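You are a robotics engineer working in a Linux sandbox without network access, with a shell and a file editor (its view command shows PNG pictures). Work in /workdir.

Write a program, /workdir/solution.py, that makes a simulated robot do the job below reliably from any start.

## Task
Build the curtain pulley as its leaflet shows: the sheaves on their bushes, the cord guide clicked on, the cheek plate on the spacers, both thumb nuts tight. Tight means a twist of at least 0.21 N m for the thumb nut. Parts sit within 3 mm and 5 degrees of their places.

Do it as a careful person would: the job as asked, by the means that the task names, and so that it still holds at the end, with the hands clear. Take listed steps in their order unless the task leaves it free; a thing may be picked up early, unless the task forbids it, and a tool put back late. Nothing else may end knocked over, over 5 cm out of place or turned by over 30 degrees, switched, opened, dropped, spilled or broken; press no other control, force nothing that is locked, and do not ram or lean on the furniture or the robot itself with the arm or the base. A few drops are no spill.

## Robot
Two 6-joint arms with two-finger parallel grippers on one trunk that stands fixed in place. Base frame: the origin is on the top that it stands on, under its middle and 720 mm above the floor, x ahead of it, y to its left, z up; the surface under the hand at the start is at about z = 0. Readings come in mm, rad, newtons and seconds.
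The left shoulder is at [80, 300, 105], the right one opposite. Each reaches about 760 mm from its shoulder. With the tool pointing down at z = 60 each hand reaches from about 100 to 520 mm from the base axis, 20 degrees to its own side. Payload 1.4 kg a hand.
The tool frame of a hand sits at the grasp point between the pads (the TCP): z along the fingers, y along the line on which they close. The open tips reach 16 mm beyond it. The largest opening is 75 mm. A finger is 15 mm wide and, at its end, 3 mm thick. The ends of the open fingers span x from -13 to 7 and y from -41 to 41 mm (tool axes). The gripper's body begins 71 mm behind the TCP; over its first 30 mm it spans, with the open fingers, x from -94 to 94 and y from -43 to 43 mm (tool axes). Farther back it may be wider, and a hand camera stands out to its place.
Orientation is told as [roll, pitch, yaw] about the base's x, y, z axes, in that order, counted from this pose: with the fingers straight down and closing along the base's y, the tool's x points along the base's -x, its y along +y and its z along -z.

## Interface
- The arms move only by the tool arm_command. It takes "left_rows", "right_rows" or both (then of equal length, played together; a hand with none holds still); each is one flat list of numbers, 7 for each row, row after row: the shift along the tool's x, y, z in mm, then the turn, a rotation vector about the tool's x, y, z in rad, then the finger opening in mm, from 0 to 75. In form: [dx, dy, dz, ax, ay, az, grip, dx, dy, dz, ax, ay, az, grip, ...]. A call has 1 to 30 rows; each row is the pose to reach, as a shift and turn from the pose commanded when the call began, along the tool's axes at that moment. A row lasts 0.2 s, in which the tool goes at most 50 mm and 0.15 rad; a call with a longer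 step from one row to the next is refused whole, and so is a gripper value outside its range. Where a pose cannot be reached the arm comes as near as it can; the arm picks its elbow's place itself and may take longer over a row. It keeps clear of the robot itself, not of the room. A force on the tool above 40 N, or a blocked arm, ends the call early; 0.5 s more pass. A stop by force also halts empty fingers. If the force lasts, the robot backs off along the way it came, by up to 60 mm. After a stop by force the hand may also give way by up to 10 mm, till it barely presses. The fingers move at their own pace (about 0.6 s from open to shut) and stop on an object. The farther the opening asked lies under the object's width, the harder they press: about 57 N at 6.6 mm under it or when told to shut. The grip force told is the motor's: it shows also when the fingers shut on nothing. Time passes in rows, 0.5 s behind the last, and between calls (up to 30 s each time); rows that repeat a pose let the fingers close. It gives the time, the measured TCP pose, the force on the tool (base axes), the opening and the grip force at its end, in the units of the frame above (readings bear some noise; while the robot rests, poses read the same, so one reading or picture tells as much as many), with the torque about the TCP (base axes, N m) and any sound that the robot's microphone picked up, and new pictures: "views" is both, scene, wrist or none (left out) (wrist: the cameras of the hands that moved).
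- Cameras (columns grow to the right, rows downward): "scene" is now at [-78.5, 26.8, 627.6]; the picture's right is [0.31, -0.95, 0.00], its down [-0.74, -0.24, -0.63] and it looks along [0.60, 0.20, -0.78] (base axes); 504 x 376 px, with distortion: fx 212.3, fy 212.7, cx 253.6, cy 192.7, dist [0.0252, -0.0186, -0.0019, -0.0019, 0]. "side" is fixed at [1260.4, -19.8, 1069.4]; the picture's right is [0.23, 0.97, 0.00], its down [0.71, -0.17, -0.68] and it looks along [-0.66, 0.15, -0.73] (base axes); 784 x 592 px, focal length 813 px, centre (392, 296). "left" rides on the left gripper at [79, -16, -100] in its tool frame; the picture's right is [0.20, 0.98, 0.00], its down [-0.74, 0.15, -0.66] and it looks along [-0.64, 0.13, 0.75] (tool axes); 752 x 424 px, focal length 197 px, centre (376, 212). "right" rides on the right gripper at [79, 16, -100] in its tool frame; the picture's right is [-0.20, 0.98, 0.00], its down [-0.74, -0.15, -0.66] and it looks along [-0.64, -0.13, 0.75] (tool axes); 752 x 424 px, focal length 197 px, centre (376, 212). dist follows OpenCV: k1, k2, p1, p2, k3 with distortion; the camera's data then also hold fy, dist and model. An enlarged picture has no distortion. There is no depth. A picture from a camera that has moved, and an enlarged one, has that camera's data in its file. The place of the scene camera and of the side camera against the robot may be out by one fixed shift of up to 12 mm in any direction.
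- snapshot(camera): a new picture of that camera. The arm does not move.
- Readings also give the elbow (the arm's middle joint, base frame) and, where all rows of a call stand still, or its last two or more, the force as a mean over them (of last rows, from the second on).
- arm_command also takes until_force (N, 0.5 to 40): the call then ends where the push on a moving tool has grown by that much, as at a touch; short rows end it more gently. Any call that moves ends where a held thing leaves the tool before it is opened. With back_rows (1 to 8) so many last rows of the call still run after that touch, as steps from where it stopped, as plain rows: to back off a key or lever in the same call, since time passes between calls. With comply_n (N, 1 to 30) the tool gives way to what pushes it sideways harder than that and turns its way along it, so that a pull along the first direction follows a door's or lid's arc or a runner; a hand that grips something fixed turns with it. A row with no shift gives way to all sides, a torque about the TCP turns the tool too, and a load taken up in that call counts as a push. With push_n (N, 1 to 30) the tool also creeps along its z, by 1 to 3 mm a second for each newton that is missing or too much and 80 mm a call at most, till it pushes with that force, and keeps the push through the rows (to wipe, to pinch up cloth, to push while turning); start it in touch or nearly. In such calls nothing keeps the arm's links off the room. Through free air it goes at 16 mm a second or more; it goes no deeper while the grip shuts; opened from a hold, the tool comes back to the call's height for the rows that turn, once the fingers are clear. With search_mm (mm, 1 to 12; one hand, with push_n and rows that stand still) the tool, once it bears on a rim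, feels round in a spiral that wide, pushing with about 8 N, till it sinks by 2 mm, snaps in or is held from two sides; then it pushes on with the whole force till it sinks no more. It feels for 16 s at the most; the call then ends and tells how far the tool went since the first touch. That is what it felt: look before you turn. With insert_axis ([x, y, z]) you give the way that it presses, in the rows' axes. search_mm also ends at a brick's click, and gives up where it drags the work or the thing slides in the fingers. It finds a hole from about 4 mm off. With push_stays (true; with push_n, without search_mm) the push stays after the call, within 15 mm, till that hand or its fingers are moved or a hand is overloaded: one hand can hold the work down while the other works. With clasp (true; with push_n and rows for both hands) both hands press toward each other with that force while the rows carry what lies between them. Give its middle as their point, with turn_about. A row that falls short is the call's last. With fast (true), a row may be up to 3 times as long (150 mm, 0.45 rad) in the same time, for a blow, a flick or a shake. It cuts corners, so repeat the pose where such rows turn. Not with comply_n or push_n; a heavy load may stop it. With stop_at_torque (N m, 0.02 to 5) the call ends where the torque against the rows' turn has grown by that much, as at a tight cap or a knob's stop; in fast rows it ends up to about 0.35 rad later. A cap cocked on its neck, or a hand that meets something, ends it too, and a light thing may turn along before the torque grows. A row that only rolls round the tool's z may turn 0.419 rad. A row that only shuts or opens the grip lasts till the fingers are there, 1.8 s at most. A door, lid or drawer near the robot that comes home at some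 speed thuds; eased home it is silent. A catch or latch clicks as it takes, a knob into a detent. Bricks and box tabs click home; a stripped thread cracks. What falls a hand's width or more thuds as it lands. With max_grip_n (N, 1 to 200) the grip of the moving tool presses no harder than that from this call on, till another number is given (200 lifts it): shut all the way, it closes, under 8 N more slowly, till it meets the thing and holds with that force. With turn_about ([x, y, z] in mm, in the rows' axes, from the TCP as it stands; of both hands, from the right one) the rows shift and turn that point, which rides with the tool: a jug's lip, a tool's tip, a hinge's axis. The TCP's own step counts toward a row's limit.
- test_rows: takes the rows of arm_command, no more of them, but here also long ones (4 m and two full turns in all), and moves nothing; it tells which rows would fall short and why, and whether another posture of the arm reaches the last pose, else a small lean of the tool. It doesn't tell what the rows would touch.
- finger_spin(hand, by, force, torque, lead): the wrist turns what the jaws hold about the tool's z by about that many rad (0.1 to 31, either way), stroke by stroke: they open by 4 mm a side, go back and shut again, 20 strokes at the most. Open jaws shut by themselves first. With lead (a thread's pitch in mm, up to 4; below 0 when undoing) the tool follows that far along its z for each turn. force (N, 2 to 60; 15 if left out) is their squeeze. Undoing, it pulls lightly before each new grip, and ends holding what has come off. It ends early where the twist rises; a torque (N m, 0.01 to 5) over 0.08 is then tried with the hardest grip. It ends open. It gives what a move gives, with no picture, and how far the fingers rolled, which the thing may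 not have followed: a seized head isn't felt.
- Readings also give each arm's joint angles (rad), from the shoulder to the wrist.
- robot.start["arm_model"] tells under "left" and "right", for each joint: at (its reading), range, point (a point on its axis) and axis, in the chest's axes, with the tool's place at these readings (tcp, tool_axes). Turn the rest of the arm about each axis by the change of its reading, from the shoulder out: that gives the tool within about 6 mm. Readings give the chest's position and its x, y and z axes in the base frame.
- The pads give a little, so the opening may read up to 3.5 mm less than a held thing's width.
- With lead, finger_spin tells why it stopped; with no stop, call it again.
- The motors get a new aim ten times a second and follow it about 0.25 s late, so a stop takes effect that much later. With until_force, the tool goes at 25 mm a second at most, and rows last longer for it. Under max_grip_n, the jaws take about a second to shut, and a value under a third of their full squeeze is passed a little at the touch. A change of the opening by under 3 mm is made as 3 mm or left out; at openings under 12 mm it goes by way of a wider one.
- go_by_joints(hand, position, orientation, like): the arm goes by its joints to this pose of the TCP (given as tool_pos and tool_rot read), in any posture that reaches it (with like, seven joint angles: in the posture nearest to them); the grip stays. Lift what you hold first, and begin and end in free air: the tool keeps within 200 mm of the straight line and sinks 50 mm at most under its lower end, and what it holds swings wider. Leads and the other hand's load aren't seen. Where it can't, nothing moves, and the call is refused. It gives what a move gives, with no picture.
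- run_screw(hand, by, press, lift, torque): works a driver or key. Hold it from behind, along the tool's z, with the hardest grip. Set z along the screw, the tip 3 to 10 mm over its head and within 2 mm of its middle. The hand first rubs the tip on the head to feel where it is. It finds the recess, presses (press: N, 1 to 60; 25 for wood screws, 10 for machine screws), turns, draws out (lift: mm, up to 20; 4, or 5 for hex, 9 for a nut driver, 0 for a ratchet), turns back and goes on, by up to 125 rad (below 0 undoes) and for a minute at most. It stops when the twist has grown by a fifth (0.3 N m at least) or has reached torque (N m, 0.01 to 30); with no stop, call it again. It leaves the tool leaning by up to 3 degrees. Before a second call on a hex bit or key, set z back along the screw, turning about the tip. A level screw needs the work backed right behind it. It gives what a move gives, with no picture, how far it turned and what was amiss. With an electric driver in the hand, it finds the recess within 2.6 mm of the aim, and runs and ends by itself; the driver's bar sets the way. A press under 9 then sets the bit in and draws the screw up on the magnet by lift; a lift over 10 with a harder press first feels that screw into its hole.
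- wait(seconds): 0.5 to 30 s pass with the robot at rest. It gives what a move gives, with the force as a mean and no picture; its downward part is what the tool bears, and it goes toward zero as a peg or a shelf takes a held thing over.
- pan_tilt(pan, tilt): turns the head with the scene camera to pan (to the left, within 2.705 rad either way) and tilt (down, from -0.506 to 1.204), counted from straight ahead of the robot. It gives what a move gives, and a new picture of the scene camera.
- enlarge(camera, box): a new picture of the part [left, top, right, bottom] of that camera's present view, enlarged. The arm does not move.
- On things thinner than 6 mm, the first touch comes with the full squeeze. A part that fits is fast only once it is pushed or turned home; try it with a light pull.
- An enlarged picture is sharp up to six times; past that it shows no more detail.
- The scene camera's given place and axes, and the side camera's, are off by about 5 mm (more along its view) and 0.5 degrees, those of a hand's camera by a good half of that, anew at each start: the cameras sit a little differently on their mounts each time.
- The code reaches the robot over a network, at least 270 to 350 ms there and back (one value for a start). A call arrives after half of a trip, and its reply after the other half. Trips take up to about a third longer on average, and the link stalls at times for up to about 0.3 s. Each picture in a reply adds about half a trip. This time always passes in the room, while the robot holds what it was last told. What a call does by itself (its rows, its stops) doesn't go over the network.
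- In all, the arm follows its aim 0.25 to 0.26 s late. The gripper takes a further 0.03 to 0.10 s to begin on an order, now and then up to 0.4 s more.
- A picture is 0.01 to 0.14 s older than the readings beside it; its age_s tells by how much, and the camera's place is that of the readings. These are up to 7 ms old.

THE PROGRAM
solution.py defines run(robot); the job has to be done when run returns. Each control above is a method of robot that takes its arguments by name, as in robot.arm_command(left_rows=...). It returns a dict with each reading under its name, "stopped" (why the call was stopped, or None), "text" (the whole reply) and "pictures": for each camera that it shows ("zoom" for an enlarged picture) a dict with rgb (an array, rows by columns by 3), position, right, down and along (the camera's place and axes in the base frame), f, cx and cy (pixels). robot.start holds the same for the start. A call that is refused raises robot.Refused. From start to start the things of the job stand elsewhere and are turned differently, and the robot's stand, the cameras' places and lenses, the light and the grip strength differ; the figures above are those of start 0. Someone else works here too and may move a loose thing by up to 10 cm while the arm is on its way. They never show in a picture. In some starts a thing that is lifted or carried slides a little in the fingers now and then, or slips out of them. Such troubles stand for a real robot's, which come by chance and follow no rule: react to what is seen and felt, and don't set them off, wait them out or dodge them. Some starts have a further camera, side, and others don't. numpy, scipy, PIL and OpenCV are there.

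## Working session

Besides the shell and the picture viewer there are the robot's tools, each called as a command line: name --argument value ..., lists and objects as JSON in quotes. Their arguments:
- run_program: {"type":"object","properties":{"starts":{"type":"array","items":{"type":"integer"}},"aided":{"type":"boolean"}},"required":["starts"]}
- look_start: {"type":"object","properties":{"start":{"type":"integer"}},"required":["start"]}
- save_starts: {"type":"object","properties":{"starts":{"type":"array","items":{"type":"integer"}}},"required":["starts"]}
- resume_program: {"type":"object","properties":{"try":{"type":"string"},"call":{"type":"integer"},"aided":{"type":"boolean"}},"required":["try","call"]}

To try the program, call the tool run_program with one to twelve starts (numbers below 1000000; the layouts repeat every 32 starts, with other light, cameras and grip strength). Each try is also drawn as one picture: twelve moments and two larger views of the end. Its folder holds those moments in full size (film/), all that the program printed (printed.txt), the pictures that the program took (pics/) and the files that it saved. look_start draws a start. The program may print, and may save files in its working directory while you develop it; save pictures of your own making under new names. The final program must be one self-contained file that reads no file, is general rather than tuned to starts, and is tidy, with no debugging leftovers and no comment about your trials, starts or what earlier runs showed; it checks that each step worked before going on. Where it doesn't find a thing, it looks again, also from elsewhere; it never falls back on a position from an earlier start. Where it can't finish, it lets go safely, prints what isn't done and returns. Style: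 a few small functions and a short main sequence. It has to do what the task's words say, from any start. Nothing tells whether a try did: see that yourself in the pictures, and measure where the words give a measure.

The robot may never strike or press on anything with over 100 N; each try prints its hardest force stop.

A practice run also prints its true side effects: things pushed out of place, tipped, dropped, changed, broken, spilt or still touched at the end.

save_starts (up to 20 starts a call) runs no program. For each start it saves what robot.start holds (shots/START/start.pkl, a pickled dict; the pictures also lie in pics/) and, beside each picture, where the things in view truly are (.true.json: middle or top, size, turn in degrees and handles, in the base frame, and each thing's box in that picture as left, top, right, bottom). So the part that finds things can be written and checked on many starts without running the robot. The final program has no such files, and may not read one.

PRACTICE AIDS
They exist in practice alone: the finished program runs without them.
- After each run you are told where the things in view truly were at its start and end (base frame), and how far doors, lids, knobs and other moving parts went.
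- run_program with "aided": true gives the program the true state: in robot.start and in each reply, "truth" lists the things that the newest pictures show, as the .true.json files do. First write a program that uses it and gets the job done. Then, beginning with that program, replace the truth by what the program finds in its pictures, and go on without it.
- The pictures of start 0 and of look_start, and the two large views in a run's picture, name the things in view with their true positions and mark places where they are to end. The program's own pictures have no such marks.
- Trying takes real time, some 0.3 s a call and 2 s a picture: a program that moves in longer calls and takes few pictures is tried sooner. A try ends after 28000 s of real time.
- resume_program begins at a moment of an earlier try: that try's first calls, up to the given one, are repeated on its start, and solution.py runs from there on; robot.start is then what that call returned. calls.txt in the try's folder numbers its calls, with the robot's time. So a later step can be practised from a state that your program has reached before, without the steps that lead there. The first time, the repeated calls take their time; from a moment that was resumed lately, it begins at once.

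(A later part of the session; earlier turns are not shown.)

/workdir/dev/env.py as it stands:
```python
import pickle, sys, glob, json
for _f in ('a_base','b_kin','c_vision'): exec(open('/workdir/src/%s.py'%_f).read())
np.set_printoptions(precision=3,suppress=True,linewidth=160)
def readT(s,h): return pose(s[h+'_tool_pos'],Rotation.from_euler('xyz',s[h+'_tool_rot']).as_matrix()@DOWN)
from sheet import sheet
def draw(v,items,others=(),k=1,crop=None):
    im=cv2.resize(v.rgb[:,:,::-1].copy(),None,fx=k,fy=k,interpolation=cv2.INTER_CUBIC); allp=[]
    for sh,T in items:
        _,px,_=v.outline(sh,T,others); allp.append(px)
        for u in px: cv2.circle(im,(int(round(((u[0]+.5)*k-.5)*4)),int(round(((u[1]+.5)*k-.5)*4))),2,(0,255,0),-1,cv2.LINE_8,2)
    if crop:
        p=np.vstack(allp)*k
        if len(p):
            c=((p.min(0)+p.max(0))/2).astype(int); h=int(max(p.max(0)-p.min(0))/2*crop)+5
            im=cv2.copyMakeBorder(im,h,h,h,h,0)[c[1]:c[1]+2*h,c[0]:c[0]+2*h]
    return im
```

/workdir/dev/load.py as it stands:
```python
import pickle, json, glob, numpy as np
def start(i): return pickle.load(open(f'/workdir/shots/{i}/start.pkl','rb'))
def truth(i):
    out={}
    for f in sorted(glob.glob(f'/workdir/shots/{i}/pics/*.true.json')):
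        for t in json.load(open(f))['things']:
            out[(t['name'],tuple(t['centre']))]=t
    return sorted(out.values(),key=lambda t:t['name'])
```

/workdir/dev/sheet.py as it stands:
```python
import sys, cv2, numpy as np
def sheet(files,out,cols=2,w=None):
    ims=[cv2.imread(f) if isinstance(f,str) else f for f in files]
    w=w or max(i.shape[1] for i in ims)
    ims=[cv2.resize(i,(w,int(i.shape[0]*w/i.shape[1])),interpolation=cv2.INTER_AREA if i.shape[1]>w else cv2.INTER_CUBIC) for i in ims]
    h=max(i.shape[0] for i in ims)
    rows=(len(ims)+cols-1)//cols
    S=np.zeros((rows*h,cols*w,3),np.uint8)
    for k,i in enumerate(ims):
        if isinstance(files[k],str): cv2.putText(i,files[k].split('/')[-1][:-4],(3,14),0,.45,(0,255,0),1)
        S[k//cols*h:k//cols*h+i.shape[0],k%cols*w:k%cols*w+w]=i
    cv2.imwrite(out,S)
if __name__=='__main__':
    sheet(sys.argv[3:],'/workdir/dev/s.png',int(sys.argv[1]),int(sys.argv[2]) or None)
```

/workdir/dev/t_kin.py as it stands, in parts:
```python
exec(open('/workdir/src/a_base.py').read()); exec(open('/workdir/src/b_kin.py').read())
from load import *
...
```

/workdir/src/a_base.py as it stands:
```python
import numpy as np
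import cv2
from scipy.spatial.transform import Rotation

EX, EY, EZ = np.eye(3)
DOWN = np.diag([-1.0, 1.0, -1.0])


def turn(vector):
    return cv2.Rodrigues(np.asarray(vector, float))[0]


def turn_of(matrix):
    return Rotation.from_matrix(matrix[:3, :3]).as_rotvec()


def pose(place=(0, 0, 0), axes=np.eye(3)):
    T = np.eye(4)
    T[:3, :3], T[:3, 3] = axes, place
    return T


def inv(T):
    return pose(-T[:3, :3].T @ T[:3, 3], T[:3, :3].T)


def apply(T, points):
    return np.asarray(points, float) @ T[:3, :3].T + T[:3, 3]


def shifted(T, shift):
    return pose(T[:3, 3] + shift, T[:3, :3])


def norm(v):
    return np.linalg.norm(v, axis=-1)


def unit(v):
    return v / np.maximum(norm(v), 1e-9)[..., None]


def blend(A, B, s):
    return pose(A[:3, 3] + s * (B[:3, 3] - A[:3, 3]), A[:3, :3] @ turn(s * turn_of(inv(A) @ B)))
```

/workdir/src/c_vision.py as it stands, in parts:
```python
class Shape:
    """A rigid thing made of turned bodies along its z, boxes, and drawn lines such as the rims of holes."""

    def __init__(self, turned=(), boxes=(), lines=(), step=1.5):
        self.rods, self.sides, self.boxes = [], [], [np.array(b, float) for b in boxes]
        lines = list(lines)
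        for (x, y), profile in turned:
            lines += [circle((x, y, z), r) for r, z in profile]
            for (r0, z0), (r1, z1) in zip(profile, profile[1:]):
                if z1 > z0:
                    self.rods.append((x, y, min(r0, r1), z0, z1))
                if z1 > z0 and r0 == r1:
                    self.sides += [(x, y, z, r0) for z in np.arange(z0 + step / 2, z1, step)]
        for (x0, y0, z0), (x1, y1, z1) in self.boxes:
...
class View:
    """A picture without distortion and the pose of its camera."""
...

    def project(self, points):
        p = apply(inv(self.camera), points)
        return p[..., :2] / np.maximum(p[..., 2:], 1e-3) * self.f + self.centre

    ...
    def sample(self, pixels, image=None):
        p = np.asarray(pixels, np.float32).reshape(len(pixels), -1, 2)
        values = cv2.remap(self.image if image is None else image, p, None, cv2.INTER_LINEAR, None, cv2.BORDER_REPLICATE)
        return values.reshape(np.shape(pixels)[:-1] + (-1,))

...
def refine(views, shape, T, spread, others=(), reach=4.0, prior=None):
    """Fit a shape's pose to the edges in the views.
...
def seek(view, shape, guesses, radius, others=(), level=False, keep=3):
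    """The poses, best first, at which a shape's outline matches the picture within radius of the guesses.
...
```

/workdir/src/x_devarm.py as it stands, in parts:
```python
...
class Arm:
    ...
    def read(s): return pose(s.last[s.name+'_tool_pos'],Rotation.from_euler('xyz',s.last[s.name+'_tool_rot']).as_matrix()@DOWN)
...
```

run_program --starts '[0,2,3,6,9,12,13,15,18,21,25,31]'

```text
start 0: the program ran to its end; ended at 22 s after 20 calls; force stops 0; side effects: none; picture: runs/008_start0/film.png
truly, at the start (base frame, mm): bronze bush middle [317.0, -125.0, 12.0], turned -137.0 degrees; red sheave wheel middle [146.0, 244.0, 9.0], turned -88.0 degrees; spacer sleeve middle [230.0, 284.0, 12.0], turned -103.0 degrees; bronze bush middle [274.0, 15.0, 12.0], turned -52.0 degrees; white sheave wheel middle [560.0, 341.0, 9.0], turned 157.0 degrees; spacer sleeve middle [519.0, 101.0, 12.0], turned -141.0 degrees; cheek plate middle [664.0, 252.0, 19.0], turned -137.0 degrees; thumb nut middle [416.0, 346.0, 9.0], turned -106.0 degrees; thumb nut middle [193.0, 42.0, 9.0], turned 94.0 degrees; cord guide middle [149.0, -48.0, 9.0], turned -129.0 degrees; pulley frame middle [374.0, 149.0, 29.0], turned -135.0 degrees; batten rest middle [664.0, 252.0, 8.0], turned -137.0 degrees; curtain pulley leaflet middle [650.0, 9.0, 133.0], turned -139.0 degrees; pinspot leaflet middle [832.0, -309.0, 133.0], turned 45.0 degrees
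truly, at the end (base frame, mm): bronze bush middle [317.0, -125.0, 12.0], turned -137.0 degrees; red sheave wheel middle [146.0, 244.0, 9.0], turned -88.0 degrees; spacer sleeve middle [230.0, 284.0, 12.0], turned -103.0 degrees; bronze bush middle [274.0, 15.0, 12.0], turned -52.0 degrees; white sheave wheel middle [560.0, 341.0, 9.0], turned 157.0 degrees; spacer sleeve middle [519.0, 101.0, 12.0], turned -141.0 degrees; cheek plate middle [664.0, 252.0, 19.0], turned -137.0 degrees; thumb nut middle [416.0, 346.0, 9.0], turned -106.0 degrees; thumb nut middle [193.0, 42.0, 9.0], turned 94.0 degrees; cord guide middle [149.0, -48.0, 9.0], turned -129.0 degrees
15

start 2: the program ran to its end; ended at 23 s after 21 calls; force stops 0; side effects: none; picture: runs/008_start2/film.png
truly, at the start (base frame, mm): bronze bush middle [206.0, -57.0, 12.0], turned 141.0 degrees; red sheave wheel middle [399.0, -13.0, 9.0], turned -154.0 degrees; spacer sleeve middle [540.0, 270.0, 12.0], turned -171.0 degrees; bronze bush middle [262.0, -13.0, 12.0], turned -125.0 degrees; white sheave wheel middle [214.0, 233.0, 9.0], turned 9.0 degrees; spacer sleeve middle [359.0, 339.0, 12.0], turned -115.0 degrees; cheek plate middle [619.0, 223.0, 19.0], turned -150.0 degrees; thumb nut middle [477.0, 216.0, 9.0], turned -137.0 degrees; thumb nut middle [155.0, -152.0, 9.0], turned -141.0 degrees; cord guide middle [495.0, 81.0, 9.0], turned 36.0 degrees; pulley frame middle [339.0, 114.0, 29.0], turned -135.0 degrees; batten rest middle [619.0, 223.0, 8.0], turned -150.0 degrees; curtain pulley leaflet middle [560.0, -87.0, 133.0], turned -130.0 degrees
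truly, at the end (base frame, mm): bronze bush middle [206.0, -57.0, 12.0], turned 141.0 degrees; red sheave wheel middle [399.0, -13.0, 9.0], turned -154.0 degrees; spacer sleeve middle [540.0, 270.0, 12.0], turned -171.0 degrees; bronze bush middle [262.0, -13.0, 12.0], turned -125.0 degrees; white sheave wheel middle [214.0, 233.0, 9.0], turned 9.0 degrees; spacer sleeve middle [359.0, 339.0, 12.0], turned -115.0 degrees; cheek plate middle [619.0, 223.0, 19.0], turned -150.0 degrees; thumb nut middle [477.0, 216.0, 9.0], turned -137.0 degrees; thumb nut middle [155.0, -152.0, 9.0], turned -141.0 degrees; cord guide middle [495.0, 81.0, 9.0], turned 36.0 degrees
16

start 3: the program ran to its end; ended at 22 s after 20 calls; force stops 0; side effects: none; picture: runs/008_start3/film.png
truly, at the start (base frame, mm): bronze bush middle [616.0, 40.0, 12.0], turned -144.0 degrees; red sheave wheel middle [304.0, -21.0, 9.0], turned -173.0 degrees; spacer sleeve middle [351.0, 62.0, 12.0], turned 28.0 degrees; bronze bush middle [281.0, 81.0, 12.0], turned -118.0 degrees; white sheave wheel middle [410.0, 95.0, 9.0], turned 88.0 degrees; spacer sleeve middle [749.0, -262.0, 12.0], turned 76.0 degrees; cheek plate middle [721.0, -57.0, 19.0], turned -175.0 degrees; thumb nut middle [488.0, -198.0, 9.0], turned 17.0 degrees; thumb nut middle [233.0, -76.0, 9.0], turned 89.0 degrees; cord guide middle [182.0, -142.0, 9.0], turned 171.0 degrees; curtain pulley leaflet middle [455.0, -349.0, 133.0], turned -176.0 degrees; pinspot leaflet middle [470.0, -706.0, 133.0], turned 0.0 degrees; pulley frame middle [470.0, -59.0, 29.0], turned -180.0 degrees
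truly, at the end (base frame, mm): bronze bush middle [616.0, 40.0, 12.0], turned -144.0 degrees; red sheave wheel middle [304.0, -21.0, 9.0], turned -173.0 degrees; spacer sleeve middle [351.0, 62.0, 12.0], turned 28.0 degrees; bronze bush middle [281.0, 81.0, 12.0], turned -118.0 degrees; white sheave wheel middle [410.0, 95.0, 9.0], turned 88.0 degrees; spacer sleeve middle [749.0, -262.0, 12.0], turned 76.0 degrees; cheek plate middle [721.0, -57.0, 19.0], turned -175.0 degrees; thumb nut middle [488.0, -198.0, 9.0], turned 17.0 degrees; thumb nut middle [233.0, -76.0, 9.0], turned 89.0 degrees; cord guide middle [182.0, -142.0, 9.0], turned 171.0 degrees; curtain pulley leaflet middle [448.0, -323.0, 133.0], turned 177.0 degrees
15

start 6: the program ran to its end; ended at 22 s after 20 calls; force stops 0; side effects: none; picture: runs/008_start6/film.png
truly, at the start (base frame, mm): bronze bush middle [26.0, 156.0, 12.0], turned -121.0 degrees; red sheave wheel middle [270.0, -8.0, 9.0], turned 151.0 degrees; spacer sleeve middle [284.0, 302.0, 12.0], turned 61.0 degrees; bronze bush middle [403.0, 84.0, 12.0], turned -127.0 degrees; white sheave wheel middle [461.0, 432.0, 9.0], turned 103.0 degrees; spacer sleeve middle [450.0, 148.0, 12.0], turned -161.0 degrees; cheek plate middle [581.0, 340.0, 19.0], turned -121.0 degrees; thumb nut middle [268.0, 422.0, 9.0], turned -77.0 degrees; thumb nut middle [170.0, -27.0, 9.0], turned 117.0 degrees; cord guide middle [120.0, 143.0, 9.0], turned 2.0 degrees; pulley frame middle [339.0, 185.0, 29.0], turned -135.0 degrees; batten rest middle [581.0, 340.0, 8.0], turned -121.0 degrees; curtain pulley leaflet middle [540.0, 8.0, 133.0], turned -141.0 degrees; pinspot leaflet middle [796.0, -273.0, 133.0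], turned 45.0 degrees
truly, at the end (base frame, mm): bronze bush middle [26.0, 156.0, 12.0], turned -121.0 degrees; red sheave wheel middle [270.0, -8.0, 9.0], turned 151.0 degrees; spacer sleeve middle [284.0, 302.0, 12.0], turned 61.0 degrees; bronze bush middle [403.0, 84.0, 12.0], turned -127.0 degrees; white sheave wheel middle [461.0, 432.0, 9.0], turned 103.0 degrees; spacer sleeve middle [450.0, 148.0, 12.0], turned -161.0 degrees; cheek plate middle [581.0, 340.0, 19.0], turned -121.0 degrees; thumb nut middle [268.0, 422.0, 9.0], turned -77.0 degrees; thumb nut middle [170.0, -27.0, 9.0], turned 117.0 degrees; cord guide middle [120.0, 143.0, 9.0], turned 2.0 degrees
15

start 9: the program ran to its end; ended at 24 s after 27 calls; force stops 0; side effects: none; picture: runs/008_start9/film.png
truly, at the start (base frame, mm): bronze bush middle [293.0, -10.0, 12.0], turned -24.0 degrees; red sheave wheel middle [95.0, 62.0, 9.0], turned 63.0 degrees; spacer sleeve middle [438.0, 406.0, 12.0], turned -173.0 degrees; bronze bush middle [203.0, 278.0, 12.0], turned 45.0 degrees; white sheave wheel middle [306.0, 368.0, 9.0], turned -144.0 degrees; spacer sleeve middle [744.0, 159.0, 12.0], turned -18.0 degrees; cheek plate middle [612.0, 303.0, 19.0], turned -113.0 degrees; thumb nut middle [470.0, 81.0, 9.0], turned -149.0 degrees; thumb nut middle [111.0, 180.0, 9.0], turned 122.0 degrees; cord guide middle [246.0, 195.0, 9.0], turned -147.0 degrees; pulley frame middle [374.0, 149.0, 29.0], turned -135.0 degrees; batten rest middle [612.0, 303.0, 8.0], turned -113.0 degrees; curtain pulley leaflet middle [597.0, -42.0, 133.0], turned -134.0 degrees; pinspot leaflet middle [832.0, -309.0, 133.0], turned 45.0 degrees
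truly, at the end (base frame, mm): bronze bush middle [293.0, -10.0, 12.0], turned -24.0 degrees; red sheave wheel middle [95.0, 62.0, 9.0], turned 63.0 degrees; spacer sleeve middle [438.0, 406.0, 12.0], turned -173.0 degrees; bronze bush middle [203.0, 278.0, 12.0], turned 45.0 degrees; white sheave wheel middle [306.0, 368.0, 9.0], turned -144.0 degrees; spacer sleeve middle [744.0, 159.0, 12.0], turned -18.0 degrees; cheek plate middle [612.0, 303.0, 19.0], turned -113.0 degrees; thumb nut middle [470.0, 81.0, 9.0], turned -149.0 degrees; thumb nut middle [111.0, 180.0, 9.0], turned 122.0 degrees; cord guide middle [246.0, 195.0, 9.0], turned -147.0 degrees
22

start 12: the program ran to its end; ended at 23 s after 20 calls; force stops 0; side effects: none; picture: runs/008_start12/film.png
truly, at the start (base frame, mm): bronze bush middle [117.0, 227.0, 12.0], turned 64.0 degrees; red sheave wheel middle [60.0, -96.0, 9.0], turned 86.0 degrees; spacer sleeve middle [409.0, 359.0, 12.0], turned 7.0 degrees; bronze bush middle [235.0, 27.0, 12.0], turned -103.0 degrees; white sheave wheel middle [494.0, 529.0, 9.0], turned -129.0 degrees; spacer sleeve middle [253.0, 205.0, 12.0], turned 50.0 degrees; cheek plate middle [650.0, 293.0, 19.0], turned -153.0 degrees; thumb nut middle [454.0, 336.0, 9.0], turned -46.0 degrees; thumb nut middle [319.0, 263.0, 9.0], turned 122.0 degrees; cord guide middle [277.0, -69.0, 9.0], turned -131.0 degrees; pulley frame middle [374.0, 149.0, 29.0], turned -135.0 degrees; batten rest middle [650.0, 293.0, 8.0], turned -153.0 degrees; curtain pulley leaflet middle [527.0, -90.0, 133.0], turned -131.0 degrees
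truly, at the end (base frame, mm): bronze bush middle [117.0, 227.0, 12.0], turned 64.0 degrees; red sheave wheel middle [60.0, -96.0, 9.0], turned 86.0 degrees; spacer sleeve middle [409.0, 359.0, 12.0], turned 7.0 degrees; bronze bush middle [235.0, 27.0, 12.0], turned -103.0 degrees; white sheave wheel middle [494.0, 529.0, 9.0], turned -129.0 degrees; spacer sleeve middle [253.0, 205.0, 12.0], turned 50.0 degrees; cheek plate middle [650.0, 293.0, 19.0], turned -153.0 degrees; thumb nut middle [454.0, 336.0, 9.0], turned -46.0 degrees; thumb nut middle [319.0, 263.0, 9.0], turned 122.0 degrees; cord guide middle [277.0, -69.0, 9.0], turned -131.0 degrees
15

start 13: the program ran to its end; ended at 22 s after 21 calls; force stops 0; side effects: none; picture: runs/008_start13/film.png
truly, at the start (base frame, mm): bronze bush middle [220.0, -1.0, 12.0], turned -74.0 degrees; red sheave wheel middle [40.0, 134.0, 9.0], turned -144.0 degrees; spacer sleeve middle [408.0, 110.0, 12.0], turned -150.0 degrees; bronze bush middle [98.0, -23.0, 12.0], turned -177.0 degrees; white sheave wheel middle [490.0, 475.0, 9.0], turned 83.0 degrees; spacer sleeve middle [368.0, 308.0, 12.0], turned 154.0 degrees; cheek plate middle [523.0, 333.0, 19.0], turned -123.0 degrees; thumb nut middle [284.0, 497.0, 9.0], turned 140.0 degrees; thumb nut middle [174.0, -99.0, 9.0], turned 38.0 degrees; cord guide middle [149.0, 239.0, 9.0], turned -99.0 degrees; batten rest middle [523.0, 333.0, 8.0], turned -123.0 degrees; pulley frame middle [303.0, 149.0, 29.0], turned -135.0 degrees; curtain pulley leaflet middle [456.0, -74.0, 133.0], turned -134.0 degrees; pinspot leaflet middle [761.0, -309.0, 133.0], turned 45.0 degrees
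truly, at the end (base frame, mm): bronze bush middle [220.0, -1.0, 12.0], turned -74.0 degrees; red sheave wheel middle [40.0, 134.0, 9.0], turned -144.0 degrees; spacer sleeve middle [408.0, 110.0, 12.0], turned -150.0 degrees; bronze bush middle [98.0, -23.0, 12.0], turned -177.0 degrees; white sheave wheel middle [490.0, 475.0, 9.0], turned 83.0 degrees; spacer sleeve middle [368.0, 308.0, 12.0], turned 154.0 degrees; cheek plate middle [523.0, 333.0, 19.0], turned -123.0 degrees; thumb nut middle [284.0, 497.0, 9.0], turned 140.0 degrees; thumb nut middle [174.0, -99.0, 9.0], turned 38.0 degrees; cord guide middle [149.0, 239.0, 9.0], turned -99.0 degrees; pulley frame middle [303.0, 149.0, 29.0], turned -135.0 degrees
16

start 15: the program ran to its end; ended at 25 s after 28 calls; force stops 0; side effects: none; picture: runs/008_start15/film.png
truly, at the start (base frame, mm): bronze bush middle [250.0, -131.0, 12.0], turned 80.0 degrees; red sheave wheel middle [546.0, -69.0, 9.0], turned 38.0 degrees; spacer sleeve middle [379.0, 506.0, 12.0], turned 6.0 degrees; bronze bush middle [276.0, -3.0, 12.0], turned -84.0 degrees; white sheave wheel middle [249.0, 403.0, 9.0], turned 141.0 degrees; spacer sleeve middle [199.0, 502.0, 12.0], turned 119.0 degrees; cheek plate middle [456.0, 416.0, 19.0], turned -107.0 degrees; thumb nut middle [471.0, 179.0, 9.0], turned 161.0 degrees; thumb nut middle [196.0, -8.0, 9.0], turned 96.0 degrees; cord guide middle [188.0, 230.0, 9.0], turned -31.0 degrees; pulley frame middle [359.0, 170.0, 29.0], turned -90.0 degrees; batten rest middle [456.0, 416.0, 8.0], turned -107.0 degrees; curtain pulley leaflet middle [632.0, 225.0, 133.0], turned -93.0 degrees
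truly, at the end (base frame, mm): bronze bush middle [250.0, -131.0, 12.0], turned 80.0 degrees; red sheave wheel middle [546.0, -69.0, 9.0], turned 38.0 degrees; spacer sleeve middle [379.0, 506.0, 12.0], turned 6.0 degrees; bronze bush middle [276.0, -3.0, 12.0], turned -84.0 degrees; white sheave wheel middle [249.0, 403.0, 9.0], turned 141.0 degrees; spacer sleeve middle [199.0, 502.0, 12.0], turned 119.0 degrees; cheek plate middle [456.0, 416.0, 19.0], turned -107.0 degrees; thumb nut middle [471.0, 179.0, 9.0], turned 161.0 degrees; thumb nut middle [196.0, -8.0, 9.0], turned 96.0 degrees; cord guide middle [188.0, 230.0, 9.0], turned -31.0 degrees
23

start 18: the program ran to its end; ended at 27 s after 27 calls; force stops 0; side effects: none; picture: runs/008_start18/film.png
truly, at the start (base frame, mm): bronze bush middle [440.0, -273.0, 12.0], turned 133.0 degrees; red sheave wheel middle [181.0, -176.0, 9.0], turned 53.0 degrees; spacer sleeve middle [351.0, 320.0, 12.0], turned -78.0 degrees; bronze bush middle [324.0, -290.0, 12.0], turned -38.0 degrees; white sheave wheel middle [296.0, 150.0, 9.0], turned -167.0 degrees; spacer sleeve middle [126.0, 166.0, 12.0], turned 45.0 degrees; cheek plate middle [393.0, 173.0, 19.0], turned -97.0 degrees; thumb nut middle [190.0, 246.0, 9.0], turned 27.0 degrees; thumb nut middle [244.0, -420.0, 9.0], turned 32.0 degrees; cord guide middle [186.0, -273.0, 9.0], turned 149.0 degrees; batten rest middle [393.0, 173.0, 8.0], turned -97.0 degrees; pulley frame middle [309.0, -80.0, 29.0], turned -90.0 degrees; curtain pulley leaflet middle [563.0, -5.0, 133.0], turned -87.0 degrees
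truly, at the end (base frame, mm): bronze bush middle [440.0, -273.0, 12.0], turned 133.0 degrees; red sheave wheel middle [181.0, -176.0, 9.0], turned 53.0 degrees; spacer sleeve middle [351.0, 320.0, 12.0], turned -78.0 degrees; bronze bush middle [324.0, -290.0, 12.0], turned -38.0 degrees; white sheave wheel middle [296.0, 150.0, 9.0], turned -167.0 degrees; spacer sleeve middle [126.0, 166.0, 12.0], turned 45.0 degrees; cheek plate middle [393.0, 173.0, 19.0], turned -97.0 degrees; thumb nut middle [190.0, 246.0, 9.0], turned 27.0 degrees; thumb nut middle [244.0, -420.0, 9.0], turned 32.0 degrees; cord guide middle [186.0, -273.0, 9.0], turned 149.0 degrees
22

start 21: the program ran to its end; ended at 21 s after 21 calls; force stops 0; side effects: none; picture: runs/008_start21/film.png
truly, at the start (base frame, mm): bronze bush middle [104.0, 124.0, 12.0], turned 166.0 degrees; red sheave wheel middle [151.0, -142.0, 9.0], turned -134.0 degrees; spacer sleeve middle [252.0, 406.0, 12.0], turned -37.0 degrees; bronze bush middle [246.0, 191.0, 12.0], turned 71.0 degrees; white sheave wheel middle [463.0, 64.0, 9.0], turned 119.0 degrees; spacer sleeve middle [287.0, 310.0, 12.0], turned 176.0 degrees; cheek plate middle [499.0, 242.0, 19.0], turned -120.0 degrees; thumb nut middle [364.0, 233.0, 9.0], turned -114.0 degrees; thumb nut middle [25.0, -89.0, 9.0], turned -159.0 degrees; cord guide middle [185.0, -264.0, 9.0], turned 75.0 degrees; batten rest middle [499.0, 242.0, 8.0], turned -120.0 degrees; pulley frame middle [303.0, 78.0, 29.0], turned -135.0 degrees; curtain pulley leaflet middle [526.0, -133.0, 133.0], turned -135.0 degrees; pinspot leaflet middle [761.0, -379.0, 133.0], turned 45.0 degrees
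truly, at the end (base frame, mm): bronze bush middle [104.0, 124.0, 12.0], turned 166.0 degrees; red sheave wheel middle [151.0, -142.0, 9.0], turned -134.0 degrees; spacer sleeve middle [252.0, 406.0, 12.0], turned -37.0 degrees; bronze bush middle [246.0, 191.0, 12.0], turned 71.0 degrees; white sheave wheel middle [463.0, 64.0, 9.0], turned 119.0 degrees; spacer sleeve middle [287.0, 310.0, 12.0], turned 176.0 degrees; cheek plate middle [499.0, 242.0, 19.0], turned -120.0 degrees; thumb nut middle [364.0, 233.0, 9.0], turned -114.0 degrees; thumb nut middle [25.0, -89.0, 9.0], turned -159.0 degrees; cord guide middle [185.0, -264.0, 9.0], turned 75.0 degrees
16

start 25: the program ran to its end; ended at 22 s after 21 calls; force stops 0; side effects: none; picture: runs/008_start25/film.png
truly, at the start (base frame, mm): bronze bush middle [193.0, -398.0, 12.0], turned -88.0 degrees; red sheave wheel middle [350.0, -354.0, 9.0], turned -103.0 degrees; spacer sleeve middle [169.0, 229.0, 12.0], turned 100.0 degrees; bronze bush middle [483.0, -225.0, 12.0], turned 147.0 degrees; white sheave wheel middle [200.0, 76.0, 9.0], turned 89.0 degrees; spacer sleeve middle [366.0, -295.0, 12.0], turned 177.0 degrees; cheek plate middle [370.0, 105.0, 19.0], turned -60.0 degrees; thumb nut middle [196.0, -3.0, 9.0], turned -82.0 degrees; thumb nut middle [214.0, -487.0, 9.0], turned -19.0 degrees; cord guide middle [480.0, -452.0, 9.0], turned 142.0 degrees; pulley frame middle [359.0, -130.0, 29.0], turned -90.0 degrees; batten rest middle [370.0, 105.0, 8.0], turned -60.0 degrees; curtain pulley leaflet middle [643.0, -100.0, 133.0], turned -89.0 degrees
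truly, at the end (base frame, mm): bronze bush middle [193.0, -398.0, 12.0], turned -88.0 degrees; red sheave wheel middle [350.0, -354.0, 9.0], turned -103.0 degrees; spacer sleeve middle [169.0, 229.0, 12.0], turned 100.0 degrees; bronze bush middle [483.0, -225.0, 12.0], turned 147.0 degrees; white sheave wheel middle [200.0, 76.0, 9.0], turned 89.0 degrees; spacer sleeve middle [366.0, -295.0, 12.0], turned 177.0 degrees; cheek plate middle [370.0, 105.0, 19.0], turned -60.0 degrees; thumb nut middle [196.0, -3.0, 9.0], turned -82.0 degrees; thumb nut middle [214.0, -487.0, 9.0], turned -19.0 degrees; cord guide middle [480.0, -452.0, 9.0], turned 142.0 degrees
16

start 31: the program ran to its end; ended at 27 s after 27 calls; force stops 0; side effects: none; picture: runs/008_start31/film.png
truly, at the start (base frame, mm): bronze bush middle [135.0, -42.0, 12.0], turned 19.0 degrees; red sheave wheel middle [78.0, 49.0, 9.0], turned 139.0 degrees; spacer sleeve middle [446.0, 250.0, 12.0], turned -29.0 degrees; bronze bush middle [42.0, -117.0, 12.0], turned -3.0 degrees; white sheave wheel middle [232.0, 217.0, 9.0], turned -142.0 degrees; spacer sleeve middle [305.0, 310.0, 12.0], turned -161.0 degrees; cheek plate middle [585.0, 226.0, 19.0], turned -145.0 degrees; thumb nut middle [679.0, 149.0, 9.0], turned -154.0 degrees; thumb nut middle [262.0, -98.0, 9.0], turned 100.0 degrees; cord guide middle [173.0, -156.0, 9.0], turned -137.0 degrees; batten rest middle [585.0, 226.0, 8.0], turned -145.0 degrees; pulley frame middle [303.0, 78.0, 29.0], turned -135.0 degrees; curtain pulley leaflet middle [522.0, -68.0, 133.0], turned -137.0 degrees; pinspot leaflet middle [761.0, -379.0, 133.0], turned 45.0 degrees
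truly, at the end (base frame, mm): bronze bush middle [135.0, -42.0, 12.0], turned 19.0 degrees; red sheave wheel middle [78.0, 49.0, 9.0], turned 139.0 degrees; spacer sleeve middle [446.0, 250.0, 12.0], turned -29.0 degrees; bronze bush middle [42.0, -117.0, 12.0], turned -3.0 degrees; white sheave wheel middle [232.0, 217.0, 9.0], turned -142.0 degrees; spacer sleeve middle [305.0, 310.0, 12.0], turned -161.0 degrees; cheek plate middle [585.0, 226.0, 19.0], turned -145.0 degrees; thumb nut middle [679.0, 149.0, 9.0], turned -154.0 degrees; thumb nut middle [262.0, -98.0, 9.0], turned 100.0 degrees; cord guide middle [173.0, -156.0, 9.0], turned -137.0 degrees
22
```

```bash
cd /workdir
cd dev; cat > mos.py <<'E'
from env import *
def stitch(tiles):
    f=np.mean([t['f'] for t in tiles])
    low=np.min([(-t['cx']*f/t['f'],-t['cy']*f/t['f']) for t in tiles],0)
    high=np.max([((t['rgb'].shape[1]-t['cx'])*f/t['f'],(t['rgb'].shape[0]-t['cy'])*f/t['f']) for t in tiles],0)
    size=tuple((high-low).astype(int)); S=np.zeros(size[::-1]+(3,),np.float32); Wt=np.zeros(size[::-1],np.float32)
    for t in tiles:
        k=f/t['f']; M=np.array([[k,0,-low[0]-.5-k*(t['cx']-.5)],[0,k,-low[1]-.5-k*(t['cy']-.5)]])
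        h,w=t['rgb'].shape[:2]; wt=np.minimum.outer(np.minimum(np.arange(h),np.arange(h)[::-1]),np.minimum(np.arange(w),np.arange(w)[::-1])).astype(np.float32)
        wt=cv2.warpAffine(wt,M,size); S+=cv2.warpAffine(t['rgb'],M,size,flags=cv2.INTER_CUBIC)*wt[...,None]; Wt+=wt
    return dict(tiles[0],rgb=(S/np.maximum(Wt,1e-3)[...,None]).astype(np.uint8),f=f,cx=-low[0],cy=-low[1])
def mosaic(i): return stitch(pickle.load(open(f'/workdir/runs/008_start{i}/log.pkl','rb'))[0][1])
if __name__=='__main__':
    sheet([mosaic(i)['rgb'][:,:,::-1] for i in (3,9,15,21)],'s.png',2,950)
    w,t=pickle.load(open(f'/workdir/runs/008_start9/log.pkl','rb'))[0]; print([(x['f'],x['cx'],x['cy']) for x in t[:6]],w['f'],w['dist'])
E
python3 mos.py
```

```text
[(1215.1, 1269.8, 506.9), (1213.0, 1269.1, 147.2), (1199.6, 1261.2, -210.1), (1152.7, 1229.4, -515.3), (1214.4, 785.0, 508.6), (1211.7, 784.7, 148.7)] 240.3 [ 0.025 -0.019 -0.002 -0.002  0.   ]
```

View /workdir/dev/s.png

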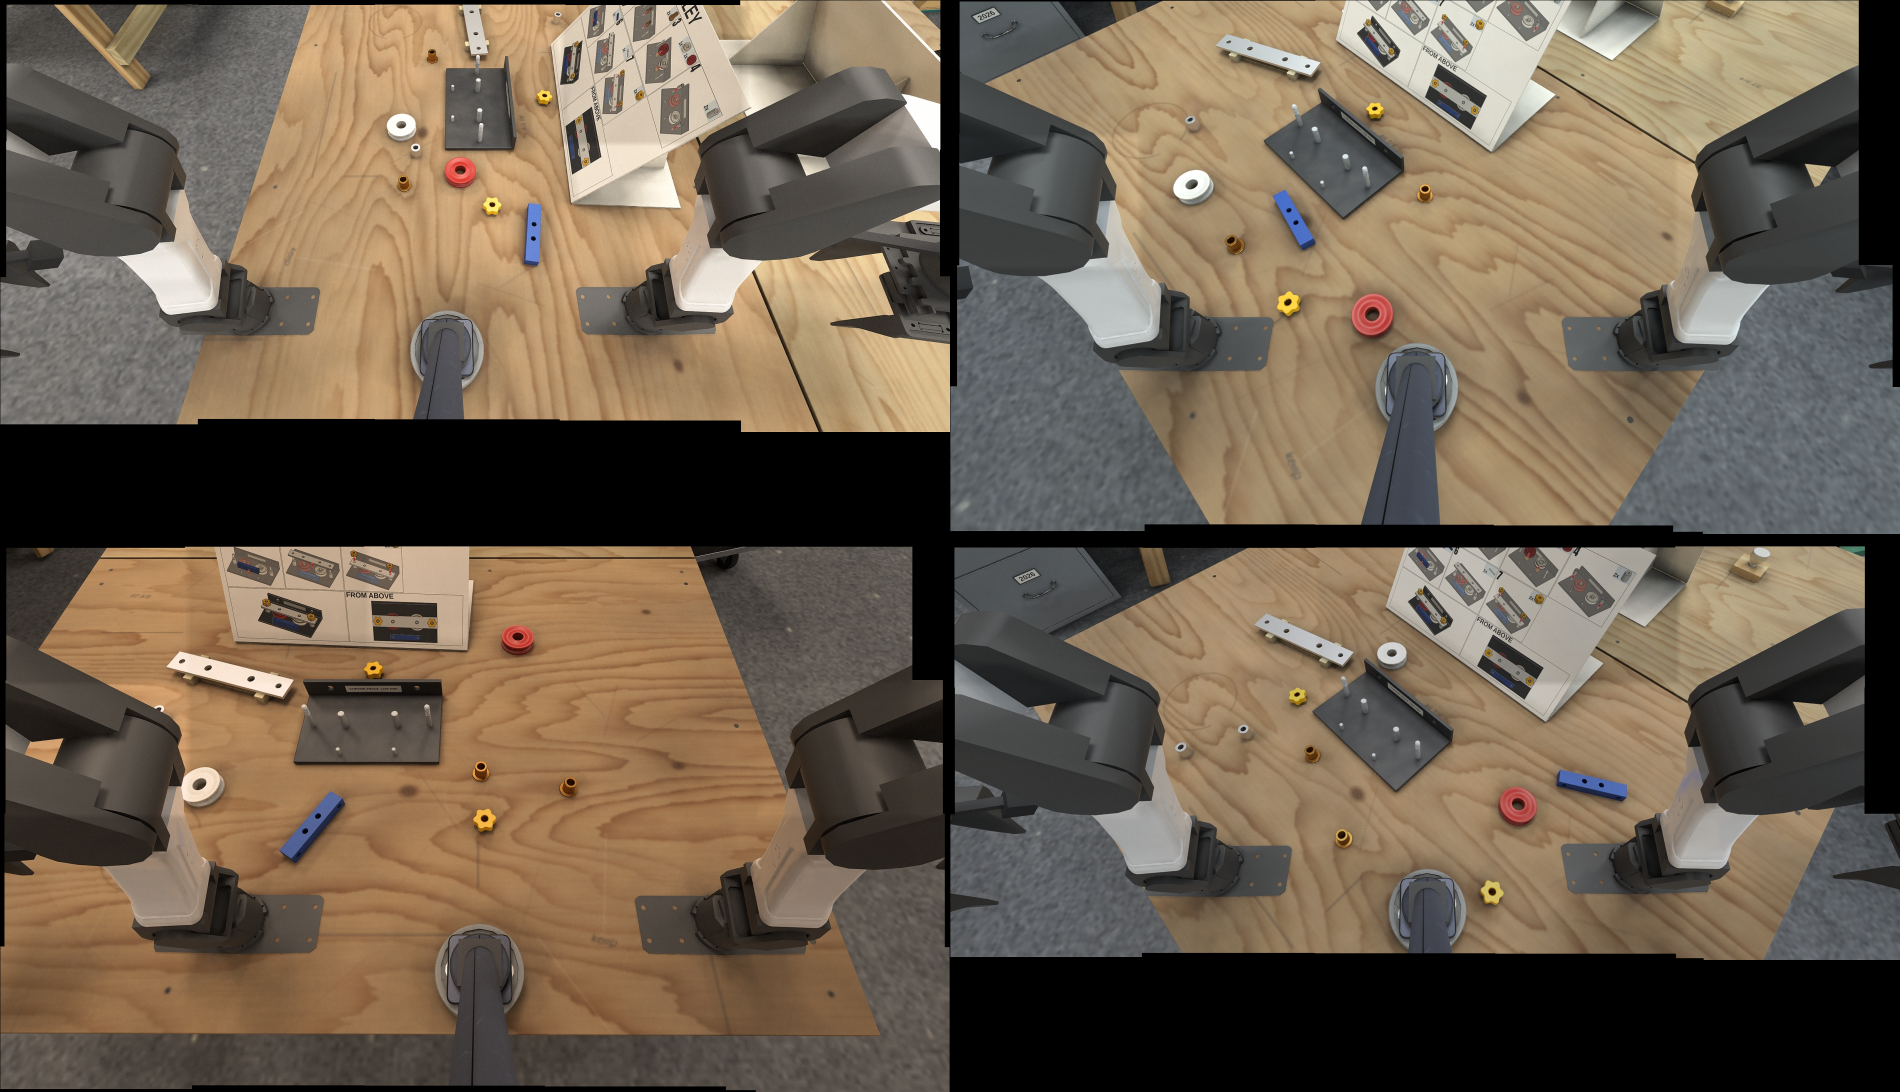

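```bash
cd /workdir; python3 - <<'E'
s=open('src/c_vision.py').read()
s=s.replace('''    """A rigid thing made of turned bodies along its z, boxes, and drawn lines such as the rims of holes."""

    def __init__(self, turned=(), boxes=(), lines=(), step=1.5):
        self.rods, self.sides, self.boxes = [], [], [np.array(b, float) for b in boxes]
''','''    """A rigid thing: turned bodies along its z, boxes, drawn lines such as rims, and rods that only hide."""

    def __init__(self, turned=(), boxes=(), lines=(), rods=(), step=1.5):
        self.rods, self.sides, self.boxes = list(rods), [], [np.array(b, float) for b in boxes]
''')
s=s.replace('''    def project(self, points):''','''    def around(self, place, radius):
        """The part of the picture that shows a ball around a place."""
        middle, half = self.project(place), radius * self.f / max(apply(inv(self.camera), place)[2], 20) * 1.3 + 12
        low = np.clip(middle - half, 0, self.size - 24).astype(int)
        high = np.clip(middle + half, low + 24, self.size).astype(int)
        part = copy.copy(self)
        part.rgb, part.image = self.rgb[low[1]:high[1], low[0]:high[0]], self.image[low[1]:high[1], low[0]:high[0]]
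        part.centre, part.size = self.centre - low, high - low
        return part

    def project(self, points):''')
open('src/c_vision.py','w').write(s)
s=open('src/a_base.py').read()
s=s.replace("import numpy as np\nimport cv2\n","import copy\nimport itertools\n\nimport cv2\nimport numpy as np\nfrom scipy.optimize import least_squares\n")
open('src/a_base.py','w').write(s)
E
cd dev; cat > geo4.py <<'E'
from ba import *
from mos import mosaic
from load import truth,start
from geo3 import fr
def level(v,i):
    t=[t for t in truth(i) if t['name']=='pulley frame'][0]
    F=pose(t['centre'],turn(EZ*np.radians(t['yaw'])))@pose((0,1,-29))
    T,s,_=max((refine([v],fr,U,[10,10,10,.01,.01,.02],reach=3) for U in seek(v.around(F[:3,3],160),fr,[F],30,level=True)),key=lambda r:r[1])
    v.camera=F@inv(T)@v.camera; return F,T,s
if __name__=='__main__':
  ims=[]
  for i in (0,2,6,9,12,13,15,18,21,25,31):
    v=View(mosaic(i)); F,T,s=level(v,i); print(i,round(s,2),T[:3,3]-F[:3,3],np.degrees(turn_of(T@inv(F))))
    t=[t for t in truth(i) if 'curtain' in t['name']][0]
    A=pose(t['centre'],turn(EZ*np.radians(t['yaw'])))@pose((0,-96.5,-133))@pose(axes=turn(EX*np.radians(62)))
    g=np.stack(np.meshgrid(np.arange(-230,230,1.),np.arange(320,-20,-1.),[0]),-1)[:,:,0]
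    if i==18:
        w=View(pickle.load(open('../runs/003_start1/../007_start1/log.pkl','rb'))[0]['pic'])
    ims.append(v.sample(v.project(apply(A,g)),v.rgb)[:,:,::-1])
  sheet(ims,'s.png',4)
E
python3 geo4.py
```

```text
0 0.94 [-6.487 18.119  1.635] [ 0.089 -0.19   0.442]
2 0.95 [-3.468  1.232 -3.532] [0.214 0.154 0.144]
6 0.95 [-12.64  -11.916   8.282] [-0.218  0.09  -0.474]
9 0.94 [ 7.507  9.455 -3.688] [-0.015 -0.14  -0.082]
12 0.94 [ -5.528   6.162 -10.746] [0.064 0.623 0.194]
13 0.95 [-3.837 -1.911 -9.028] [ 0.182  0.276 -0.195]
15 0.95 [ -0.197  -5.104 -10.902] [-0.147 -0.064 -0.038]
18 0.92 [-6.253  4.176 -5.882] [ 0.334 -0.142 -0.07 ]
21 0.93 [ 1.096 -3.469 -3.653] [-0.155  0.05   0.261]
25 0.9 [-3.856 -5.266 -4.447] [ 0.12  -0.172  0.101]
31 0.94 [  5.129  -6.19  -10.87 ] [ 0.165 -0.037  0.109]
```

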